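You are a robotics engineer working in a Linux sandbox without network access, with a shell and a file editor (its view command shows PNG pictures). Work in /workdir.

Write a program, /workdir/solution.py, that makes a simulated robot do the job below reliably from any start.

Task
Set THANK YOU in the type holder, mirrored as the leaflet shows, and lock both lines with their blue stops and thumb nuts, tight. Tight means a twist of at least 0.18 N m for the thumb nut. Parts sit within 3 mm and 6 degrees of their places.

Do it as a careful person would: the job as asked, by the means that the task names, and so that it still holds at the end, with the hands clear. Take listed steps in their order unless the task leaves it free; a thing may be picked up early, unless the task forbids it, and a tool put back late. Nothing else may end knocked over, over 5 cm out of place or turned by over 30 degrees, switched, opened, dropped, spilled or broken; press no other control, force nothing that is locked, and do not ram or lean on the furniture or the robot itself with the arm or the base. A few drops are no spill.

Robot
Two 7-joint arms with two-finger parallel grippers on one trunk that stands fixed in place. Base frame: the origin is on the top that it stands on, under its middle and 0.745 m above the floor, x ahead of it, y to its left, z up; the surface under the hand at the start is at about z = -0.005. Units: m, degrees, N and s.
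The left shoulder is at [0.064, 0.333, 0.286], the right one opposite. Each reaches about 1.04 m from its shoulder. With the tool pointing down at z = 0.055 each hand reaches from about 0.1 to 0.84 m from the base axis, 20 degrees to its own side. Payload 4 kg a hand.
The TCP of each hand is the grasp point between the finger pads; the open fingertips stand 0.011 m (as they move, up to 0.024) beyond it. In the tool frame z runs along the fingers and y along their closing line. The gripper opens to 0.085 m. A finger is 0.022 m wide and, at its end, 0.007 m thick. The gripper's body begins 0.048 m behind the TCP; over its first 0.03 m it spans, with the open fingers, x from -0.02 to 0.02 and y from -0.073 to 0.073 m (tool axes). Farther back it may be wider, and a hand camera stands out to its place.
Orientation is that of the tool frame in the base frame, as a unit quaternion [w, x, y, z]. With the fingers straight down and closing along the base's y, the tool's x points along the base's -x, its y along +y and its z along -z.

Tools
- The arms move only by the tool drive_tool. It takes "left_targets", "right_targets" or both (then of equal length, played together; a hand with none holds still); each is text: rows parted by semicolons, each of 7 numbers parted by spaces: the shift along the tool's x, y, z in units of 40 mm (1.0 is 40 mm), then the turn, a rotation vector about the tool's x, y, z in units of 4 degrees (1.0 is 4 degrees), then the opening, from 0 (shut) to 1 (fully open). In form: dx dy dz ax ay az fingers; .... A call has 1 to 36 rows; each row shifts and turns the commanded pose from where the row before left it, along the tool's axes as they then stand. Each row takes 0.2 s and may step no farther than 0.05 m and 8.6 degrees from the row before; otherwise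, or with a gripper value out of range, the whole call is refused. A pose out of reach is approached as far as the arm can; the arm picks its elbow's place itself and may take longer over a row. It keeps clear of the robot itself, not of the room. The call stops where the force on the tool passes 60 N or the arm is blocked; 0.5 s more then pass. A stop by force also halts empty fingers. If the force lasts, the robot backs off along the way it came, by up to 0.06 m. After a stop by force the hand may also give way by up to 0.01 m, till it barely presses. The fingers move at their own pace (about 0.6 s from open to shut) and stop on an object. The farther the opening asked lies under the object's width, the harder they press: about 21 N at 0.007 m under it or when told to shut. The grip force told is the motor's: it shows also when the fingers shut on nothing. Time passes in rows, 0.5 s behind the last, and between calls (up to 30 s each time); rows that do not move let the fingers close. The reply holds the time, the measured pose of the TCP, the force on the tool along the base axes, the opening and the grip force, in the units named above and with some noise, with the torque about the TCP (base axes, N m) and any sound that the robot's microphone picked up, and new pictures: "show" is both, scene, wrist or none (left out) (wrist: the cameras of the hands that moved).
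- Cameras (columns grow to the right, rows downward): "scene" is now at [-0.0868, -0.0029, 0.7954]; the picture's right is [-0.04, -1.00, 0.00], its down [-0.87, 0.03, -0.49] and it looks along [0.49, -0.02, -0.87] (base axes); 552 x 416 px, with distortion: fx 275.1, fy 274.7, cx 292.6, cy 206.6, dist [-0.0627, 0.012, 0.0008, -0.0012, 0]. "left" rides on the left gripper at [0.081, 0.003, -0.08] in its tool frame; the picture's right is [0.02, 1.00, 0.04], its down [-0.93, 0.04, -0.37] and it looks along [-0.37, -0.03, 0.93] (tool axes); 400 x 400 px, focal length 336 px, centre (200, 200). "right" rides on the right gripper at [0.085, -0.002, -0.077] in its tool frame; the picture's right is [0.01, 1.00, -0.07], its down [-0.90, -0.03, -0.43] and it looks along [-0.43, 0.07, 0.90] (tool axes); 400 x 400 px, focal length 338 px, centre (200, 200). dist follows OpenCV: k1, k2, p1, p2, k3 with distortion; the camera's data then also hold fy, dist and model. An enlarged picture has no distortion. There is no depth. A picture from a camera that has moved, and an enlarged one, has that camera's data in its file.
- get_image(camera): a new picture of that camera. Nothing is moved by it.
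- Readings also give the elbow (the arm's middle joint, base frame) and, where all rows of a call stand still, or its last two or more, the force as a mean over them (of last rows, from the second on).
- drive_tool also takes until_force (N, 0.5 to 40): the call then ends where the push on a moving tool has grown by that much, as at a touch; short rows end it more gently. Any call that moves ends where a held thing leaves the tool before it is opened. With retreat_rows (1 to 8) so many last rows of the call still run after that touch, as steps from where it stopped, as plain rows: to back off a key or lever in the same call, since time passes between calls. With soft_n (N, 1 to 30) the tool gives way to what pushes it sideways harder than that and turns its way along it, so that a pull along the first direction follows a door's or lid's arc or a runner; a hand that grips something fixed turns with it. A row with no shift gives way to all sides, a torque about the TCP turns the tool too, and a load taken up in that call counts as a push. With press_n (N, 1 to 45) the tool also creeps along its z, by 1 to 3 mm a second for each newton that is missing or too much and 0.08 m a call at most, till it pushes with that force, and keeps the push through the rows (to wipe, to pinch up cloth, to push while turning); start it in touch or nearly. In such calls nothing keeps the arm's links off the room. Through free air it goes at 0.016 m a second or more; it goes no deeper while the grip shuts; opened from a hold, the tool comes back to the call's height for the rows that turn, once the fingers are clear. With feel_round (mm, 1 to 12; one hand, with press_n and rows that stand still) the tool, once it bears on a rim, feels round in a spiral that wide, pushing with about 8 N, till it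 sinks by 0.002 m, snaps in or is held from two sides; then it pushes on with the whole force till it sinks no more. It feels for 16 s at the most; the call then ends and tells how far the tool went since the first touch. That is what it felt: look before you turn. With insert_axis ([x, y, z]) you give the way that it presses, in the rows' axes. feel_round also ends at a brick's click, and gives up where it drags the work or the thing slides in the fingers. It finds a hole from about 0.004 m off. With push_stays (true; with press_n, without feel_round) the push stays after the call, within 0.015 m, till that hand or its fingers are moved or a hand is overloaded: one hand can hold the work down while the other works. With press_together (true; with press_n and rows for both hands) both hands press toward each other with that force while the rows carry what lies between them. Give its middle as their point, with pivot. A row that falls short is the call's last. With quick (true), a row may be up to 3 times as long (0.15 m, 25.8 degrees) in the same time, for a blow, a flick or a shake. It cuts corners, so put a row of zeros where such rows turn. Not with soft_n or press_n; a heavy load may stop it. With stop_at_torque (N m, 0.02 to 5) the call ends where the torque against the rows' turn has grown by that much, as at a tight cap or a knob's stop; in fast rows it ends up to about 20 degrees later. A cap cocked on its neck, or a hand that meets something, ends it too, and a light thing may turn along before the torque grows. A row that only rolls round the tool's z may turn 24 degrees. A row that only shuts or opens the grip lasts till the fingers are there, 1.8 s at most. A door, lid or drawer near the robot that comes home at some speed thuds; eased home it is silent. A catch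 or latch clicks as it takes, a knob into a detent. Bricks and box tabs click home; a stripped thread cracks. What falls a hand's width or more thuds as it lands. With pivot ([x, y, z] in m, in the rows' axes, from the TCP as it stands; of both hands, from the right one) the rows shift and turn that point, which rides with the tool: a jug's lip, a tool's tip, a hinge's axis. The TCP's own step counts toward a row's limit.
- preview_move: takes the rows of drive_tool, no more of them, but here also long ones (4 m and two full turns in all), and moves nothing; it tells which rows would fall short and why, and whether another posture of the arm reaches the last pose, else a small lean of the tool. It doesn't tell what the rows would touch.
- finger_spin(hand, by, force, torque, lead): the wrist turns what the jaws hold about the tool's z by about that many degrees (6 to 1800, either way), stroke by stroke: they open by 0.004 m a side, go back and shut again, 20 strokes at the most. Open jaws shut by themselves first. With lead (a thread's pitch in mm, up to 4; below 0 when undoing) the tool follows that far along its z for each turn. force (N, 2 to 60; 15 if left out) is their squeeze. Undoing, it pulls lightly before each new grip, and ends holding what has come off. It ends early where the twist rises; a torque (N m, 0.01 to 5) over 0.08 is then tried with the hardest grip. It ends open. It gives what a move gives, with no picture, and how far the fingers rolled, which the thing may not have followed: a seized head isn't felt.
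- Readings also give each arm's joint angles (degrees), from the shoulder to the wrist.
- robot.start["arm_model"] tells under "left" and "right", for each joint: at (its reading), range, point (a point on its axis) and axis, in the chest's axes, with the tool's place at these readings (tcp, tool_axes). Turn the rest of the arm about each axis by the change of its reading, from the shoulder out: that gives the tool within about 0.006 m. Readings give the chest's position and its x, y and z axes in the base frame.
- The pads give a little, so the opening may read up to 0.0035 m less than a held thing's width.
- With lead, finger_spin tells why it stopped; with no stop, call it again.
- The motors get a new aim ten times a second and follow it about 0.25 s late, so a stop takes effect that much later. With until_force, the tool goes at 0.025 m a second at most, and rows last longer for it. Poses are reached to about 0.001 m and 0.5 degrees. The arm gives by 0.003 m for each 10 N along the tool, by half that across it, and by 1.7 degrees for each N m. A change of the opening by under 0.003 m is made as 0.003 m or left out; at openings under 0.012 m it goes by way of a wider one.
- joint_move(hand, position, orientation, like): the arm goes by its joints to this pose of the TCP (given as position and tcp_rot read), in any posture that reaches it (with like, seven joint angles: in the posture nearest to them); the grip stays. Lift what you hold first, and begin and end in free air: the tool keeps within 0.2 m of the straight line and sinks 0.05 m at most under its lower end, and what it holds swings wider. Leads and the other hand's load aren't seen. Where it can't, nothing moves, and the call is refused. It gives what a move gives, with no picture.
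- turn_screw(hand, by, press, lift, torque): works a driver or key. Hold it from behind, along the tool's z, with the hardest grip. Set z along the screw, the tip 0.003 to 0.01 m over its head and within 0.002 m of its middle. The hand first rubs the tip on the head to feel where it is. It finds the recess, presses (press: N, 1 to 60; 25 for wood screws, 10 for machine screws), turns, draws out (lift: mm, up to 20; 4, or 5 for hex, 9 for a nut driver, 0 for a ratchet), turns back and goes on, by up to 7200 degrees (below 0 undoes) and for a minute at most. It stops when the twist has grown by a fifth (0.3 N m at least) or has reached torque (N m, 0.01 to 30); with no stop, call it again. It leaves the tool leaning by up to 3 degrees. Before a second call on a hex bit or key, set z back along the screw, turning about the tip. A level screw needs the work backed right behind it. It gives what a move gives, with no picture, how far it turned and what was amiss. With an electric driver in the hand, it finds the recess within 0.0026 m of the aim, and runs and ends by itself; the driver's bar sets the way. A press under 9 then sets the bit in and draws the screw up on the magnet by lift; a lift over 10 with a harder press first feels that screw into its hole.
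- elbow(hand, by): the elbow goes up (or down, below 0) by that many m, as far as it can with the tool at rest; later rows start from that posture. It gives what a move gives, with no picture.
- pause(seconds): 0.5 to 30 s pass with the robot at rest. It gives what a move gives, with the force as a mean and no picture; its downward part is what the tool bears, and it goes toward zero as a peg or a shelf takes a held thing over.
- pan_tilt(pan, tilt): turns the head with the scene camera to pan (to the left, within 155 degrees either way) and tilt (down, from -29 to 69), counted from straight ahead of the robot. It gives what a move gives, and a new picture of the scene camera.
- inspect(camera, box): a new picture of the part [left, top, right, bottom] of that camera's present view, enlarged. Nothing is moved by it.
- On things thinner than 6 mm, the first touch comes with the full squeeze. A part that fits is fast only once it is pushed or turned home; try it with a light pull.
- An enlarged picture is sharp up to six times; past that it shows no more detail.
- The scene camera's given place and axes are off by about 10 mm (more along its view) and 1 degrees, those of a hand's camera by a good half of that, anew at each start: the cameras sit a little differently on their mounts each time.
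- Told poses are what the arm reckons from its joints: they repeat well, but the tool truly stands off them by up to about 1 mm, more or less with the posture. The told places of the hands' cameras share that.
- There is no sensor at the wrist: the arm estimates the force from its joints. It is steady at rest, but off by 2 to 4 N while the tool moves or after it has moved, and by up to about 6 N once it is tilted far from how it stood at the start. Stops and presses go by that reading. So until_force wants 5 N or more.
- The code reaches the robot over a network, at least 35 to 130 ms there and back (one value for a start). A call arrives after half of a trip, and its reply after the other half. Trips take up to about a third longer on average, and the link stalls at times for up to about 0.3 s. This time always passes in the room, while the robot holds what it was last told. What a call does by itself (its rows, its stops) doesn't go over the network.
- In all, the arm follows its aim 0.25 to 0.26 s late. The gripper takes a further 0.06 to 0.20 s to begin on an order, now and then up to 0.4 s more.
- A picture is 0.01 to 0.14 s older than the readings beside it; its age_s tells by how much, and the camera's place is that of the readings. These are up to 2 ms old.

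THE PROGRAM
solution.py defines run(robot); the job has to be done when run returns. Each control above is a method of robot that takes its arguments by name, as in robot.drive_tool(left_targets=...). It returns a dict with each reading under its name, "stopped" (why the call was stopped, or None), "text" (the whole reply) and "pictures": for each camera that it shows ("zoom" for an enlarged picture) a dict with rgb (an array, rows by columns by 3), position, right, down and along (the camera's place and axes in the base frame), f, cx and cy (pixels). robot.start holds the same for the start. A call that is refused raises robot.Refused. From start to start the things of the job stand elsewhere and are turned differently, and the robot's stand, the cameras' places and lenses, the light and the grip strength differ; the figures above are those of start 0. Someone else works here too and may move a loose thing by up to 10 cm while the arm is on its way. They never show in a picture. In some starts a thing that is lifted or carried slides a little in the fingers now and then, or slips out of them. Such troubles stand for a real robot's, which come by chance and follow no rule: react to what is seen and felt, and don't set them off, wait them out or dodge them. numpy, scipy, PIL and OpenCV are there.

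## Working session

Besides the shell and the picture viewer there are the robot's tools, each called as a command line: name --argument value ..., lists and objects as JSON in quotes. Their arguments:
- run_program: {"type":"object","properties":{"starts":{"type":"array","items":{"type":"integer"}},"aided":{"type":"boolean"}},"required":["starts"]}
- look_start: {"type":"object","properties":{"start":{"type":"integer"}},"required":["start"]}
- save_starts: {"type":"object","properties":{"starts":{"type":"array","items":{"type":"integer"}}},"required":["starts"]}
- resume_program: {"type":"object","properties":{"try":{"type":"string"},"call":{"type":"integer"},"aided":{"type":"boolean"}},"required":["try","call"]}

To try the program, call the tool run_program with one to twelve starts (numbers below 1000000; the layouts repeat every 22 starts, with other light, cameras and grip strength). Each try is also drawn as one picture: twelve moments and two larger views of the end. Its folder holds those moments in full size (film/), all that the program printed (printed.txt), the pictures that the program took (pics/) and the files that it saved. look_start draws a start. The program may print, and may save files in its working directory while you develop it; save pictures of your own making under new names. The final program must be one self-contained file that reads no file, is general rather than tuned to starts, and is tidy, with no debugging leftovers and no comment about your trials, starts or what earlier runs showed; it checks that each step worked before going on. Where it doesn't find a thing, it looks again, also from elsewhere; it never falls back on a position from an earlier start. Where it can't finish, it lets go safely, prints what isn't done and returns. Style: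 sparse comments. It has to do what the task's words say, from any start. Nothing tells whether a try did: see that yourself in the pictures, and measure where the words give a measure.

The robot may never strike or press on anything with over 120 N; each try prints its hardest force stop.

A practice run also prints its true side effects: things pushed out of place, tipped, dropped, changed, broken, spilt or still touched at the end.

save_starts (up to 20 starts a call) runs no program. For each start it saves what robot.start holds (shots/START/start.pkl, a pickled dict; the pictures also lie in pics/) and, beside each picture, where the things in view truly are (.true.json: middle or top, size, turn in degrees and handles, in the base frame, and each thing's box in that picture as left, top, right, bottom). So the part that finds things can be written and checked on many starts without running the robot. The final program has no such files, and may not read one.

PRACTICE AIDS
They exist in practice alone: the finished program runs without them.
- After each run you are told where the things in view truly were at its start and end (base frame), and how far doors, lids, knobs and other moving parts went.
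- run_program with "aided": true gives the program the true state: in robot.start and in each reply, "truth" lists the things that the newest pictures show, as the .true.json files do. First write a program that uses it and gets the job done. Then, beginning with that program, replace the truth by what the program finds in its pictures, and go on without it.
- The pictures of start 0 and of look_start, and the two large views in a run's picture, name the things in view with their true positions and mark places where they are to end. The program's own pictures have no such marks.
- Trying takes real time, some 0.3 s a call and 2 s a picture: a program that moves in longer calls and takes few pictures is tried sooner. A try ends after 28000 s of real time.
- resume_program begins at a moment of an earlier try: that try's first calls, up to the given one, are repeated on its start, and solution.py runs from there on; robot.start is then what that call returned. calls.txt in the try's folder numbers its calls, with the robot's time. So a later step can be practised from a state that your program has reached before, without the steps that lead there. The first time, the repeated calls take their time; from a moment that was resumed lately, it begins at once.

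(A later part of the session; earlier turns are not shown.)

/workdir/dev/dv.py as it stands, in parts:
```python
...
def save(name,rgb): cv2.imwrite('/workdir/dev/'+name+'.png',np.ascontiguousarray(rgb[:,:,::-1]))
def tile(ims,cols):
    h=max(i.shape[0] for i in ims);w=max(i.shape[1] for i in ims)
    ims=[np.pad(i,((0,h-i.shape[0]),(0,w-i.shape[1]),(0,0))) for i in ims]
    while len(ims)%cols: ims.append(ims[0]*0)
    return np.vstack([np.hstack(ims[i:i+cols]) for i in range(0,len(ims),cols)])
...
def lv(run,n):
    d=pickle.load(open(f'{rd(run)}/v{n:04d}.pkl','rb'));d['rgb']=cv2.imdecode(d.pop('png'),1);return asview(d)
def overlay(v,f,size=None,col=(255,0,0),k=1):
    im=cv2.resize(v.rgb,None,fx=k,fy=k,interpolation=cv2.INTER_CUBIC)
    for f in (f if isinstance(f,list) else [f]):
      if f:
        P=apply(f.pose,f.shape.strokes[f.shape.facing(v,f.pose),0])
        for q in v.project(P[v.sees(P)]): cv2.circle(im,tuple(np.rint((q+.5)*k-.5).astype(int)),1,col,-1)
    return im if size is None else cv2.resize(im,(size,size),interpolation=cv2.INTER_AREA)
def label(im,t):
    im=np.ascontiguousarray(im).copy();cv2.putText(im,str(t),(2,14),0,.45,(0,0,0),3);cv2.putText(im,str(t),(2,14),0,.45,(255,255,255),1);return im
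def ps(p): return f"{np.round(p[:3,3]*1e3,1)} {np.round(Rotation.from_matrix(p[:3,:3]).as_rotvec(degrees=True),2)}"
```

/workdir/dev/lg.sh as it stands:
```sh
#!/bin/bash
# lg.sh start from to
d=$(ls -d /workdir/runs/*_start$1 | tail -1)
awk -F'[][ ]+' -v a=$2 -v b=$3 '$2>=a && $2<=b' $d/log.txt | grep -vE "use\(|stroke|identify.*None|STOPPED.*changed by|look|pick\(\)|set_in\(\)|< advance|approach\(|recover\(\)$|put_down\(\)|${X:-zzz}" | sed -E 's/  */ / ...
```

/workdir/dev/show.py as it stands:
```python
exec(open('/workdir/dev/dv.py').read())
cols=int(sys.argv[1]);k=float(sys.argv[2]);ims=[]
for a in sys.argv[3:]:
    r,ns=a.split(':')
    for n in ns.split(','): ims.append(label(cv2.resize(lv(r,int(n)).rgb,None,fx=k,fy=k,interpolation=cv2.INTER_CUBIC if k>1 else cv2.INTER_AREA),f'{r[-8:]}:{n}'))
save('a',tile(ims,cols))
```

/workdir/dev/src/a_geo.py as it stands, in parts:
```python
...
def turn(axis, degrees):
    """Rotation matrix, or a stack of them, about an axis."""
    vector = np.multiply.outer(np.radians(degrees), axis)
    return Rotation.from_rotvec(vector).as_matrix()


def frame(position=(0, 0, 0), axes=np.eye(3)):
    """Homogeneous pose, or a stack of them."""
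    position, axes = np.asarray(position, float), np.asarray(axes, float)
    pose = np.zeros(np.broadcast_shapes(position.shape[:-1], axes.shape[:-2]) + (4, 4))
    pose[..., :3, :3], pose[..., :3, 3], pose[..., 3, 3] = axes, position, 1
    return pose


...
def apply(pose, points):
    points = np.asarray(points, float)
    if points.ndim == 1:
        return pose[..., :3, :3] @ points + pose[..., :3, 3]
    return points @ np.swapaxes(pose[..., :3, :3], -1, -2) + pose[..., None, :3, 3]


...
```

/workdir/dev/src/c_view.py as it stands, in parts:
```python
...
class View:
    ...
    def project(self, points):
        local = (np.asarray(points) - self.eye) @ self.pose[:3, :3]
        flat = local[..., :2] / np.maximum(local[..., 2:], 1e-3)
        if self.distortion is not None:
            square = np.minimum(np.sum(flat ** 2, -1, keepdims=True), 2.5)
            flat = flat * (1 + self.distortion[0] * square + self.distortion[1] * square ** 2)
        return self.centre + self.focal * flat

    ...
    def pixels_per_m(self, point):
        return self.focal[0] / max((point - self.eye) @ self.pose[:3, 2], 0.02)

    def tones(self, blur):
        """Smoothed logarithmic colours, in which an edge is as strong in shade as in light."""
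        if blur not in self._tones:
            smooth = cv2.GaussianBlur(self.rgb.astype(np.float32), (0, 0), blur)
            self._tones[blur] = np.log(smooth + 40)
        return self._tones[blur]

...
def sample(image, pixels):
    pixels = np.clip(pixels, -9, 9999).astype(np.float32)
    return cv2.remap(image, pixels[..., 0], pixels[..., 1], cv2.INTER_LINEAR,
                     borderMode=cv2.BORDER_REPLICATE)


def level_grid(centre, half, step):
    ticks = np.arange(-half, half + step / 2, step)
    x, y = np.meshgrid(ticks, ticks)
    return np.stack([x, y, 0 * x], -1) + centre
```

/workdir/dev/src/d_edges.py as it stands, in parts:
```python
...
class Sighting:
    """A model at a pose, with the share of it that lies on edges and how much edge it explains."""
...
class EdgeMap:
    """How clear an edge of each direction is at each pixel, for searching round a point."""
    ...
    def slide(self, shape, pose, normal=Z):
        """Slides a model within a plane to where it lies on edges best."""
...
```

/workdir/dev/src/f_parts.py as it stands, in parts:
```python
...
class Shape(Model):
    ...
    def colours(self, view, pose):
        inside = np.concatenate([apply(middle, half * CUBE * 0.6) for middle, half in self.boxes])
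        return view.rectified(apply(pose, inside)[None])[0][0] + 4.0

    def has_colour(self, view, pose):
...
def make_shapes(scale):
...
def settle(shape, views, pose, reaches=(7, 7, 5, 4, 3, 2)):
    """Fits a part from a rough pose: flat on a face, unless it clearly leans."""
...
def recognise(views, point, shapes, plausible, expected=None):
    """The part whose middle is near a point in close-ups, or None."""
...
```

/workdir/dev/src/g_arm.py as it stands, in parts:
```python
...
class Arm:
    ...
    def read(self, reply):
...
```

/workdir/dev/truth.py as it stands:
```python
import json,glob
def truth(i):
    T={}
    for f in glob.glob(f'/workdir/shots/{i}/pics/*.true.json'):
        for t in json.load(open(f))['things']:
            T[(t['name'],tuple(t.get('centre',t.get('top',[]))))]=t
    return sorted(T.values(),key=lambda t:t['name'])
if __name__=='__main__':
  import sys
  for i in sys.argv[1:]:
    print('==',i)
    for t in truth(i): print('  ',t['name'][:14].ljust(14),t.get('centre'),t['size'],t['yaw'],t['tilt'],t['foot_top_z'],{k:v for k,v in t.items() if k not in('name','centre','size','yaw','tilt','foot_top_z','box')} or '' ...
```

View /workdir/dev/a.png

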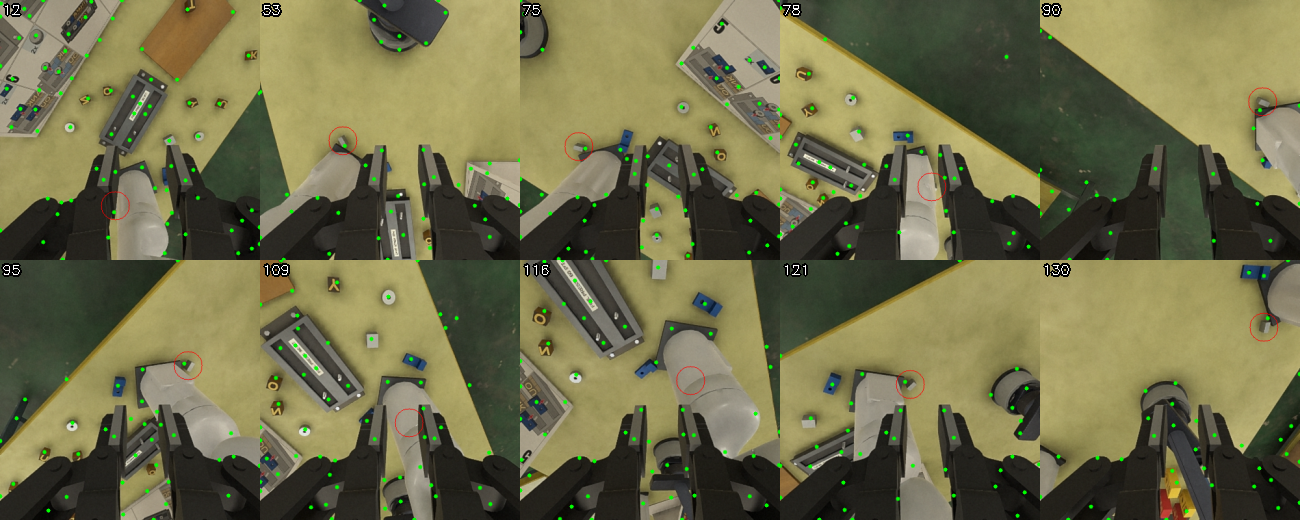

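```bash
cd /workdir; cat > dev/t21.py <<'EOF'
import re,glob,sys,numpy as np
sys.path.insert(0,'dev')
from truth import truth
from collections import defaultdict
R=defaultdict(list)
for d in sorted(glob.glob('runs/02[1-9]_start*')+glob.glob('runs/0[3-9]*_start*')):
    st=int(d.split('start')[1])%22
    try: L=open(d+'/log.txt').read().splitlines()
    except: continue
    T=[np.array(t['centre'][:2])*1e3 for k in range(st,85,22) if k!=80 for t in truth(k) if t['name'] not in('leaflet','type board')]
    S=[]
    for l in L:
        m=re.search(r'identify\(\[view(\d+)(, view\d+)?\].*= <(\w+)[a-z ]* \[([^\]]*)\] yaw\S+ tilt(\d+) s(\S+) m(\d+)',l)
        if m:
            p=np.array(m[4].split(),float)[:2];S.append((m[3],p,bool(m[2]),float(m[6]),int(m[7]),int(m[5]),d[5:]+':'+m[1]))
        if '< pick =' in l and S: T.append(S[-1][1])
    for n,p,two,s,me,tilt,tag in S:
        R[('letter' if len(n)==1 else n,two,min(np.hypot(*(p-t)) for t in T)<14)].append((s,me,tilt,tag))
for k in sorted(R):
    a=np.array([r[:2] for r in R[k]]);q=[0,5,20,50] if k[2] else [50,80,95,100]
    print(k,len(a),'share',np.percentile(a[:,0],q).round(2),'merit',np.percentile(a[:,1],q).round(), [r for r in sorted(R[k],reverse=not k[2])[:2]] if k[0] in('short','long') else '')
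EOF
python3 dev/t21.py
```

```text
('letter', False, np.False_) 8 share [0.89 0.9  0.93 0.94] merit [86. 87. 89. 90.] 
('letter', False, np.True_) 224 share [0.63 0.88 0.94 0.98] merit [ 49.  59.  88. 111.] 
('letter', True, np.False_) 25 share [0.93 0.96 0.98 1.  ] merit [161. 177. 190. 191.] 
('letter', True, np.True_) 185 share [0.67 0.83 0.9  0.97] merit [ 53. 130. 179. 216.] 
('long', False, np.False_) 14 share [0.7  0.77 0.79 0.8 ] merit [46. 57. 62. 63.] [(0.8, 36, 4, '026_start4:53'), (0.79, 61, 4, '026_start11:470')]
('long', False, np.True_) 22 share [0.78 0.86 0.89 0.95] merit [54. 56. 73. 78.] [(0.78, 68, 0, '026_start2:35'), (0.86, 55, 0, '026_start7:47')]
('long', True, np.False_) 2 share [0.82 0.92 0.97 0.99] merit [ 82. 101. 111. 114.] [(0.99, 114, 0, '026_start7:449'), (0.66, 49, 7, '026_start11:527')]
('long', True, np.True_) 21 share [0.83 0.87 0.91 0.96] merit [ 82. 113. 128. 143.] [(0.83, 113, 0, '026_start7:102'), (0.87, 113, 0, '021_start3:92')]
('nut', False, np.False_) 25 share [0.82 0.84 0.86 0.87] merit [34. 36. 69. 74.] 
('nut', False, np.True_) 56 share [0.69 0.75 0.77 0.84] merit [49. 55. 65. 71.] 
('nut', True, np.False_) 2 share [0.82 0.82 0.82 0.82] merit [50. 51. 51. 51.] 
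('nut', True, np.True_) 49 share [0.64 0.72 0.81 0.86] merit [ 89. 107. 127. 148.] 
('short', False, np.False_) 39 share [0.7  0.81 0.88 0.97] merit [32. 36. 43. 46.] [(0.97, 43, 7, '021_start21:91'), (0.97, 43, 7, '021_start21:69')]
('short', False, np.True_) 24 share [0.86 0.86 0.87 0.92] merit [37. 39. 44. 56.] [(0.86, 43, 0, '021_start13:41'), (0.86, 43, 0, '024_start13:41')]
('short', True, np.False_) 15 share [0.86 0.88 0.91 0.93] merit [57. 63. 65. 66.] [(0.93, 63, 6, '026_start11:604'), (0.9, 65, 8, '026_start11:958')]
('short', True, np.True_) 31 share [0.73 0.84 0.93 0.96] merit [ 55.  68.  84. 107.] [(0.73, 55, 90, '026_start18:81'), (0.8, 91, 0, '026_start2:57')]
('stop', False, np.False_) 7 share [0.91 0.97 0.98 0.98] merit [74. 80. 85. 87.] 
('stop', False, np.True_) 59 share [0.71 0.76 0.9  0.96] merit [ 71.  81. 114. 146.] 
('stop', True, np.False_) 12 share [0.78 0.81 0.92 0.93] merit [104. 228. 230. 233.] 
('stop', True, np.True_) 62 share [0.85 0.89 0.92 0.97] merit [166. 173. 220. 255.] 
```

```bash
cd /workdir; cat > dev/t22.py <<'EOF'
exec(open('/workdir/dev/dv.py').read())
import re
sys.path.insert(0,'dev')
from truth import truth
def one(d):
    st=int(d.split('start')[1])%22;out=[]
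    try: txt=open(d+'/log.txt').read();sc=float(re.search(r'calibrate = ([\d.]+)',txt)[1])
    except: return out
    shapes=make_shapes(sc);T=[np.array(t['centre'][:2])*1e3 for k in range(st,85,22) if k!=80 for t in truth(k) if t['name'] not in('leaflet','type board')];S=[]
    for l in txt.splitlines():
        m=re.search(r'identify\(\[view(\d+)(, view\d+)?\].*= <(\w+[a-z ]*) \[([^\]]*)\] yaw\S+ tilt(\d+) s(\S+) m(\d+)',l)
        if m: S.append((m[3],np.array(m[4].split(),float),bool(m[2]),int(m[1])))
        if '< pick =' in l and S: T.append(S[-1][1][:2])
    for n,p,two,k in S:
        if len(n)==1 or n=='stop': continue
        v=lv(d,k);f=recognise([v],p/1e3,[shapes[n]],lambda q:q.shape.has_colour(v,q.pose))
        if f: out.append((d,k,n,sc,f.pose,f.share,f.merit,two,min(np.hypot(*(p[:2]-t)) for t in T)<14))
    return out
from multiprocessing import Pool
R=sum(Pool(2).map(one,sorted(glob.glob('runs/02[146]_start*'))),[])
pickle.dump(R,open('dev/sightings.pkl','wb'))
F=sorted([r for r in R if not r[-1]],key=lambda r:-r[5])
ims=[]
for d,k,n,sc,pose,s,m,two,ok in F[:64:2]:
    v=lv(d,k);im=overlay(v,Sighting(make_shapes(sc)[n],pose));c=v.project(pose[:3,3]);r=.035*v.pixels_per_m(pose[:3,3])
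    ims.append(label(cv2.resize(cv2.getRectSubPix(im,(int(2*r),int(2*r)),tuple(c)),(150,150),interpolation=cv2.INTER_AREA),f"{d[6:8]}/{d.split('start')[1]}:{k} {s:.2f} {m:.0f}"))
save('a',tile(ims,8));print(len(R),len(F))
EOF
OMP_NUM_THREADS=1 python3 dev/t22.py
```

```text
286 85
```

View /workdir/dev/a.png

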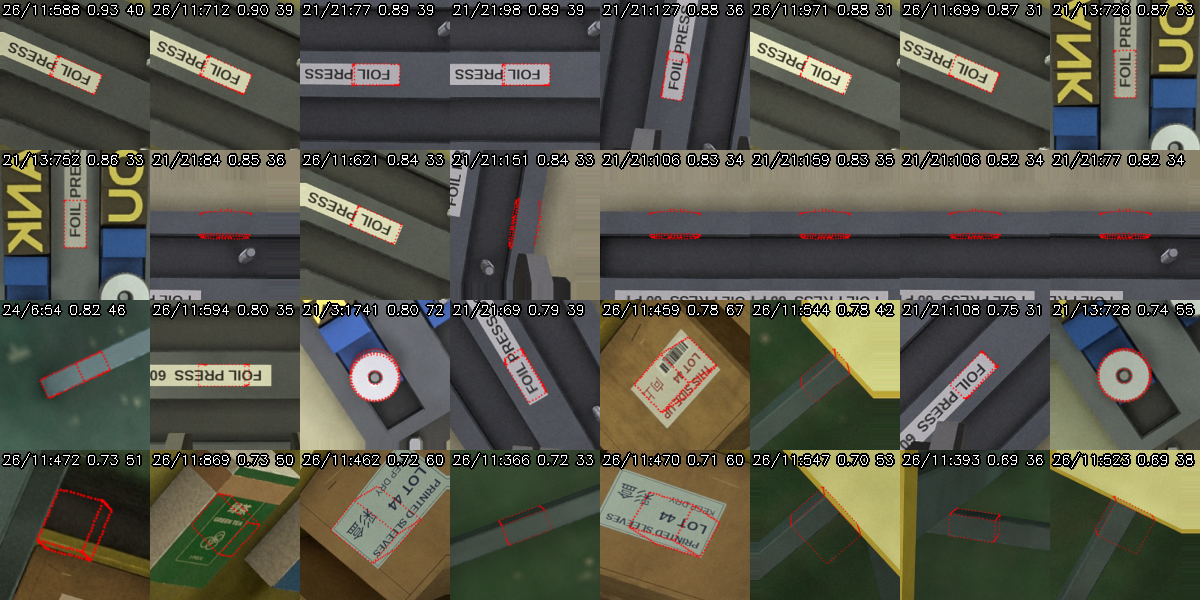

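```bash
cd /workdir; cat > dev/t23.py <<'EOF'
exec(open('/workdir/dev/dv.py').read())
R=pickle.load(open('dev/sightings.pkl','rb'));O={True:[],False:[]}
def rough(shape,view,pose):
    toward=(view.eye-pose[:3,3])@pose[:3,:3];k=np.argmax(abs(toward)/shape.half)
    face=np.roll(level_grid([0,0,np.sign(toward[k])],.7,.1),k+1,-1)*shape.half
    tone=sample(view.tones(.9),view.project(apply(pose,face))).mean(-1)
    return np.mean(abs(tone-ndimage.median_filter(tone,7)))
for d,k,n,sc,pose,s,m,two,ok in R:
    if n=='nut': continue
    O[bool(ok)].append((round(float(rough(make_shapes(sc)[n],lv(d,k),pose)),3),round(float(s),2),d[5:8]+'/'+d.split('start')[1],k))
print(sorted(O[True])[-5:]);print([r[:2] for r in sorted(O[False])])
EOF
python3 dev/t23.py; X="overlook" N=16 W=170 dev/lg.sh 18 103 120; grep -n "SHORT" runs/026_start18/log.txt | head -2 | cut -c1-260;  grep -c "joint 6" runs/026_start18/log.txt; grep -E "choose_plan|put_down" runs/026_start18/log.txt | sed -n 3,9p | cut -c1-150
```

```text
[(0.007, 0.92, '026/18', 102), (0.007, 0.94, '026/1', 87), (0.007, 0.98, '026/11', 806), (0.008, 0.94, '021/13', 62), (0.008, 0.94, '024/13', 63)]
[(0.005, 0.72), (0.005, 0.81), (0.006, 0.65), (0.006, 0.67), (0.006, 0.67), (0.006, 0.68), (0.006, 0.68), (0.007, 0.67), (0.007, 0.69), (0.007, 0.69), (0.007, 0.73), (0.007, 0.82), (0.008, 0.62), (0.008, 0.63), (0.008, 0.67), (0.008, 0.67), (0.009, 0.63), (0.009, 0.69), (0.01, 0.76), (0.01, 0.78), (0.011, 0.73), (0.012, 0.66), (0.012, 0.69), (0.012, 0.7), (0.015, 0.65), (0.016, 0.62), (0.016, 0.65), (0.018, 0.63), (0.021, 0.65), (0.025, 0.73), (0.041, 0.67), (0.046, 0.72), (0.05, 0.65), (0.05, 0.71), (0.061, 0.78), (0.076, 0.78), (0.1, 0.64), (0.1, 0.7), (0.108, 0.72), (0.109, 0.67), (0.11, 0.69), (0.112, 0.73), (0.135, 0.71), (0.136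, 0.86), (0.141, 0.87), (0.143, 0.75), (0.143, 0.93), (0.144, 0.75), (0.151, 0.88), (0.158, 0.92), (0.16, 0.79), (0.168, 0.8), (0.169, 0.89), (0.171, 0.88), (0.171, 0.9), (0.178, 0.87), (0.178, 0.89), (0.184, 0.8), (0.184, 0.89), (0.184, 0.9), (0.187, 0.84), (0.19, 0.88), (0.196, 0.87), (0.215, 0.89), (0.222, 0.87), (0.234, 0.78)]
[ 103] recover()  
[ 103] advance(the short of line 1)
[ 103] find(short, [ 0.5819 -0.4061 0.0012]) = <short [ 586.5 -406.5 2.3] yaw59.1 tilt90 s0.92 m69> 
[ 103] choose_plan(the short of line 1) = <plan right c65 grip[ 0. 18.7 -19.9] lean140 -> table [0.182 0.014 0.001]> 
[ 104] travel([ 491.1 -349.3 52. ]h-30.9l50.0)  j[ 39 51 20 144 -37 -48 -28] 
[ 107] id = <short [ 586.3 -407.5 2.3] yaw58.2 tilt90 s0.97 m71> 
[ 107] < approach = <short [ 586.3 -407.5 2.3] yaw58.2 tilt90 s0.92 m69> 
[ 109] reach_in([ 569.4 -397.1 21. ]h-31.8l50.0)  at [ 569.7 -397.6 20.4]h-31.5l50.0 F[-0.7 -2.7 -0.3] open20.4 
[ 111] < pick  at [ 569.4 -397.4 60.3]h-31.9l50.0 F[ 1.2 -2.6 -1.6] open9.2 
[ 113] travel([188.1 30.9 60.6]h70.0l40.0)  j[ 78 58 17 76 -11 88 10] 
[ 114] check_hold() = view114 grip [ -0.2 25.9 -16.5]h90.0l56.0 
[ 116] lower([190.9 38.2 17.7]h70.0l56.0, True) = -0.0009622 at [190.1 38. 16.7]h70.5l55.9 F[ 2.7 -5.1 -0.5] open9.2 
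[ 118] TEXT right hand : row 5 (row 5: joint 6 at its end (1 is at the shoulder); short by 0.004 m and 0.0 degrees)
[ 118] < put_down = False 
[ 118] advance(the short of line 1)
[ 118] find(short, [0.1819 0.0139 0.0012]) = <short [181.9 13.9 1.2] yaw160.0 tilt180 s0.92 m69> 
171:[ 120    265s]   SHORT pose[204.9  78.8  56.3]h70.1l55.3 goal pose[204.6  78.5  94.5]h69.8l56.1 [ 72  77   4  41  -3 117   2] time_s: 265.0 left_position: [-0.0767, 0.7064, 0.4502] left_tcp_rot: [0.0, 0.576, 0.818, 0.001] left_wrist_force: [0.6, 0.5, 0.9] 
173:[ 122    267s]   SHORT pose[205.7  79.6  57.1]h69.8l55.2 goal pose[220.2 121.3  87.6]h70.1l55.3 [ 70  77   0  40   0 118   0] time_s: 266.7 left_position: [-0.0767, 0.7064, 0.4502] left_tcp_rot: [0.0, 0.576, 0.818, 0.001] left_wrist_force: [0.6, 0.5, 0.8] 
6
[  82    158s]   choose_plan(the short spacing block of line 1) = <plan right c80 grip[ 0.  21.  15.7] lean60 -> table [ 0.582 -0.406  0.001]>  (9.3s)
[  90    179s]   put_down()
[  97    195s]   < put_down = False  
[  97    195s]   choose_plan(the short spacing block of line 1) = <plan right c19 grip[-0.   0.  25.6] lean0 -> the short spacing block of line 1>  (6
[ 103    215s]   choose_plan(the short spacing block of line 1) = <plan right c65 grip[  0.   18.7 -19.9] lean140 -> table [0.182 0.014 0.001]>  (8.7s
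[ 111    239s]   put_down()
[ 118    254s]   < put_down = False  
```

```bash
cd /workdir; cat > dev/t24.py <<'EOF'
import re,glob,sys,numpy as np
for d in sorted(glob.glob('runs/02[46]_start*')):
    txt=open(d+'/log.txt').read();sc=float(re.search(r'calibrate = ([\d.]+)',txt)[1]);o=[];direct=False
    for l in txt.splitlines():
        if 'choose_plan' in l: direct='-> the' in l and 'nut' not in l
        m=re.search(r'< pick = .*open(\S+)',l)
        if m and direct: o.append(float(m[1])-21.5*sc)
    if o: print(d[5:],np.round(np.percentile(o,[0,50,100]),1),end='; ')
EOF
python3 dev/t24.py; grep -E "<short" runs/026_start18/log.txt | sed -E 's/  */ /g; s/ spacing block//g' | cut -c1-150 | head -8; python3 dev/show.py 3 1 18:$(grep -E "identify.*<short" runs/026_start18/log.txt | head -2 | grep -oE "view[0-9]+" | tr -d 'a-z' | paste -sd,)
```

```text
024_start0 [-0.2  0.2  0.2]; 024_start11 [0.3 0.3 0.3]; 024_start13 [-0.2  0.2  0.2]; 024_start6 [0. 0. 0.]; 026_start1 [0.3 0.3 0.3]; 026_start15 [-0.1 -0.1 -0.1]; 026_start16 [0. 0. 0.]; 026_start18 [0. 0. 0.]; 026_start19 [0.2 0.2 0.2]; 026_start2 [0.1 0.1 0.1]; 026_start20 [-0.3 -0.3  0.2]; 026_start4 [0.3 0.3 0.3]; 026_start5 [0.1 0.1 0.1]; 026_start7 [0.3 0.3 0.3]; 026_start9 [-0.2 -0.2  0.5]; [ 45 80s] identify([view45], [ 0.3121 -0.5278 0.0045]) = <short [ 309.3 -537. 1.2] yaw3.8 tilt0 s0.91 m51> 
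[ 67 118s] find(short, None) = <short [ 309.3 -537. 1.2] yaw3.8 tilt0 s0.91 m51> 
[ 77 139s] identify([view77], [ 0.3121 -0.5363 0.0045]) = <short [ 309.2 -536.7 1.2] yaw3.7 tilt0 s0.93 m50> 
[ 77 139s] < find = <short [ 309.2 -536.7 1.2] yaw3.7 tilt0 s0.93 m50> (3.0s)
[ 81 153s] identify([view81, view79], [ 0.3092 -0.5367 0.0012]) = <short [ 310.8 -535.6 2.3] yaw3.8 tilt90 s0.73 m55> (4.1s)
[ 82 158s] find(short, [ 0.3092 -0.5367 0.0012]) = <short [ 310.8 -535.6 2.3] yaw3.8 tilt90 s0.73 m55> 
[ 86 172s] identify([view86, view84], [ 0.3108 -0.5356 0.0023]) = <short [ 309.9 -542.5 3.2] yaw3.9 tilt96 s0.96 m67> 
[ 86 172s] < approach = <short [ 309.9 -542.5 3.2] yaw3.9 tilt96 s0.73 m55> 
```

View /workdir/dev/a.png

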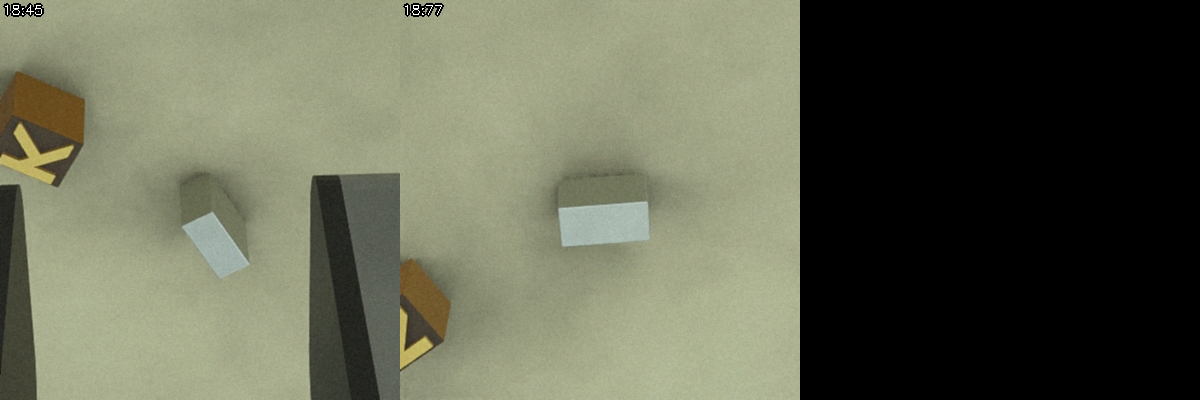

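```bash
cd /workdir; cat > dev/t25.py <<'EOF'
exec(open('/workdir/dev/dv.py').read())
sh=make_shapes(.9114)['short spacing block'];V=[lv(18,81),lv(18,79)]
e=Sighting(sh,frame([.3092,-.5367,.0012],turn(Z,3.7)))
g=EdgeMap(V[0],e.place,.016).slide(sh,e.pose)
a=settle(sh,V[:1],g.pose);b=settle(sh,V,a.pose);c=settle(sh,V,e.pose)
for f in(g,a,b,c): print(ps(f.pose),f.share,f.merit,sh.has_colour(V[0],f.pose),np.percentile(np.log(sh.colours(V[0],f.pose)[:,0]/sh.colours(V[0],f.pose)[:,2]),[25,50,75]))
save('a',tile([overlay(v,b,300) for v in V],2))
EOF
python3 dev/t25.py
```

```text
[ 300.3 -537.     1.2] [0.  0.  3.7] 0 1.953611 True [-0.0412  0.0201  0.1664]
[ 303.3 -537.4    5.7] [0.   0.   3.83] 0.5330181370046925 19.39785381374379 True [-0.0445 -0.0326  0.1638]
[ 304.5 -537.     7.9] [0.   0.   3.81] 0.12631818442407872 11.477010204466747 True [-0.047  -0.0258  0.1618]
[ 309.4 -536.6    0.4] [0.  0.  3.9] 0.8482247135517637 77.49940556934473 True [-0.0486  0.0065  0.1973]
```

View /workdir/dev/a.png

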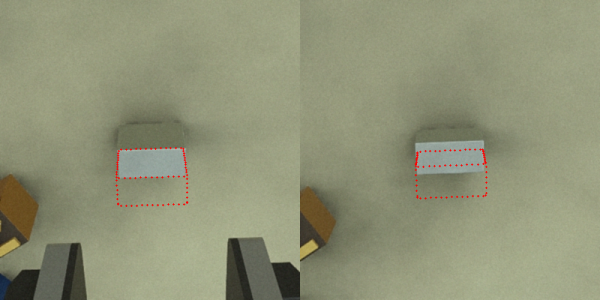

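```bash
cd /workdir; grep -E "tighten\(|reach_in" runs/026_start15/log.txt | grep -A1 tighten | grep reach | sed -E 's/  */ /g' | cut -c1-150 | sed -n '1,3p;8p'; grep -B3 "tighten !!" runs/026_start15/log.txt | head -4 | sed -E 's/  */ /g'| cut -c1-170; grep nut_height runs/026_start15/log.txt | head -3 | sed -E 's/  */ /g' | cut -c1-100; python3 dev/show.py 4 0.8 15:$(grep nut_height runs/026_start15/log.txt | sed -n '1p;2p;7p;20p' | grep -oE "view[0-9]+" | tr -d 'a-z' | paste -sd,)
```

```text
[ 420 803s] reach_in(pose[ 321. -390.2 45.4]h-45.6l30.0) = None at pose[ 321.2 -390.5 45.5]h-45.5l30.1 F[-0.3 -0.1 -2. ] open29.6 
[ 779 1420s] reach_in(pose[ 321.1 -390.4 45.4]h-45.6l30.0) = None at pose[ 320.8 -389.9 45. ]h-45.5l30.3 F[-0.7 0.2 -2.3] open28.1 
[ 978 1761s] reach_in(pose[ 321.3 -390.5 45.4]h-45.6l30.0) = None at pose[ 320.7 -390.3 45.4]h-45.8l29.9 F[-0.4 0.6 -1.9] open28.1 
[1794 3198s] reach_in(pose[ 298.2 -430.4 44. ]h-45.6l20.0) = None at pose[ 298.5 -430.1 43.9]h-45.7l20.4 F[ 0.6 -0.8 -2.6] open29.1 
[ 764 1393s] stroke p g28.8 T0.16 z48.0 c[ 326.9 -397.2 21.1] 
[ 768 1400s] stroke p g28.6 T0.19 z48.4 c[ 326.9 -397.4 21.1] 
[ 771 1406s] STOPPED drive_tool stopped in row 7 (left hand): the held thing left the tool; the commanded pose is now the measured one
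[ 771 1406s] < tighten !! Setback stopped in row 7 (left hand): the held thing left the tool; the commanded pose is now the measured one
[ 573 1062s] nut_height(the nut of line 1, view573) = 0.0001758 
[ 598 1103s] nut_height(the nut of line 1, view598) = 0.002718 
[ 683 1248s] nut_height(the nut of line 1, view683) = 0.002139 
```

View /workdir/dev/a.png

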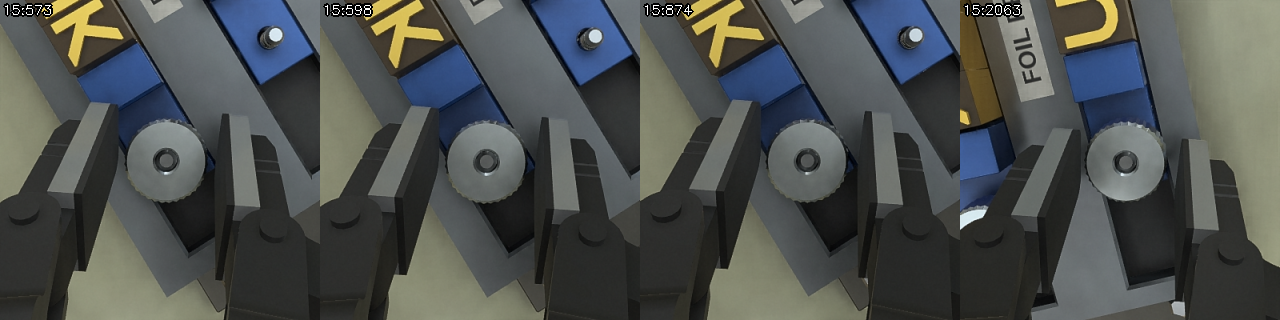

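```bash
cd /workdir; for s in 1 2 4 5 7 9 16 18 19 20; do echo -n "$s: "; grep -B8 " tighten(" runs/026_start$s/log.txt | grep -oE "lower.* = [-0-9.e]*" | sed -E 's/.* = //' | tr '\n' ' '; done; echo; X="travel|id |check_hold|find|choose|pick|reach_in|approach" N=12 W=140 dev/lg.sh 19 170 209; grep SLOT runs/026_start19/log.txt | sed -E 's/.*SLOT the//; s/ of line//; s/ spacing block//; s/dz.*//; s/view//' | sed -n '1,6p;14,16p' | tr '\n' ';'; python3 dev/show.py 3 1 19:$(grep SLOT runs/026_start19/log.txt | sed -n '6p;7p;9p' | grep -oE "view[0-9]+" | tr -d 'a-z' | paste -sd,)
```

```text
1: 0.006376 0.006976 2: 0.008178 0.01206 0.008457 4: 0.005295 0.005537 5: 0.007972 7: 0.007519 0.01283 0.006663 9: 0.007487 0.007577 16: 0.0065 0.006691 18: 0.007082 0.007412 19: 0.006897 0.01102 0.006672 20: 0.00638 0.006407 
[ 173] id = <N [ 465.2 -521.5 12.5] yaw47.0 tilt0 s0.90 m186> 
[ 183] lower([ 347.7 -345.9 38.7]h-49.5l0.1, False) = 0.0009662 at [ 347.3 -345.5 39.7]h-49.3l0.1 F[-0.1 -0.2 0.8] open19.7 
[ 186] close_line([ 349.3 -347.9 38.7]h-49.5l0.1, [ 0.6495 -0.7604 0. ])  at [ 349.9 -348.3 39.6]h-49.3l0.3 F[-2.5 0.8 6.4] open19.7 
[ 189] SLOT the N of line 1 view189 True [-0.49 0.15] dz0.0 a0.4 s0.70
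[ 189] < set_in = True 
[ 189] advance(the K of line 1)
[ 194] id = <K [ 532.2 -442.7 4.5] yaw134.8 tilt0 s0.91 m173> 
[ 203] lower([ 335.8 -330.8 43.8]h130.4l2.7, False) = 0.001116 at [ 335.6 -331.4 44.9]h130.5l2.6 F[-0.2 -0.6 1.1] open19.7 
[ 206] close_line([ 337.4 -332.8 43.8]h130.4l2.7, [ 0.6484 -0.7613 0. ])  at [ 338.4 -334.5 42.8]h130.3l3.1 F[-1.7 -2.3 -0.3] open19.7 
[ 209] SLOT the K of line 1 view209 False [-2.54 0.43] dz0.0 a1.5 s0.88
[ 209] audit([the K of line 1])
 short 1 77 True [-1.59 -0.35] ; long 2 96 True [ 0.16 -0.44] ; T 1 117 True [-0.24  0.38] ; H 1 150 True [-0.67  0.15] ; A 1 169 True [-0.51  0.13] ; N 1 189 True [-0.49  0.15] ; K 1 260 True [-1.48 -0.13] ; Y 2 279 True [-0.59  0.12] ; O 2 303 True [-0.69 -0.07] ;
```

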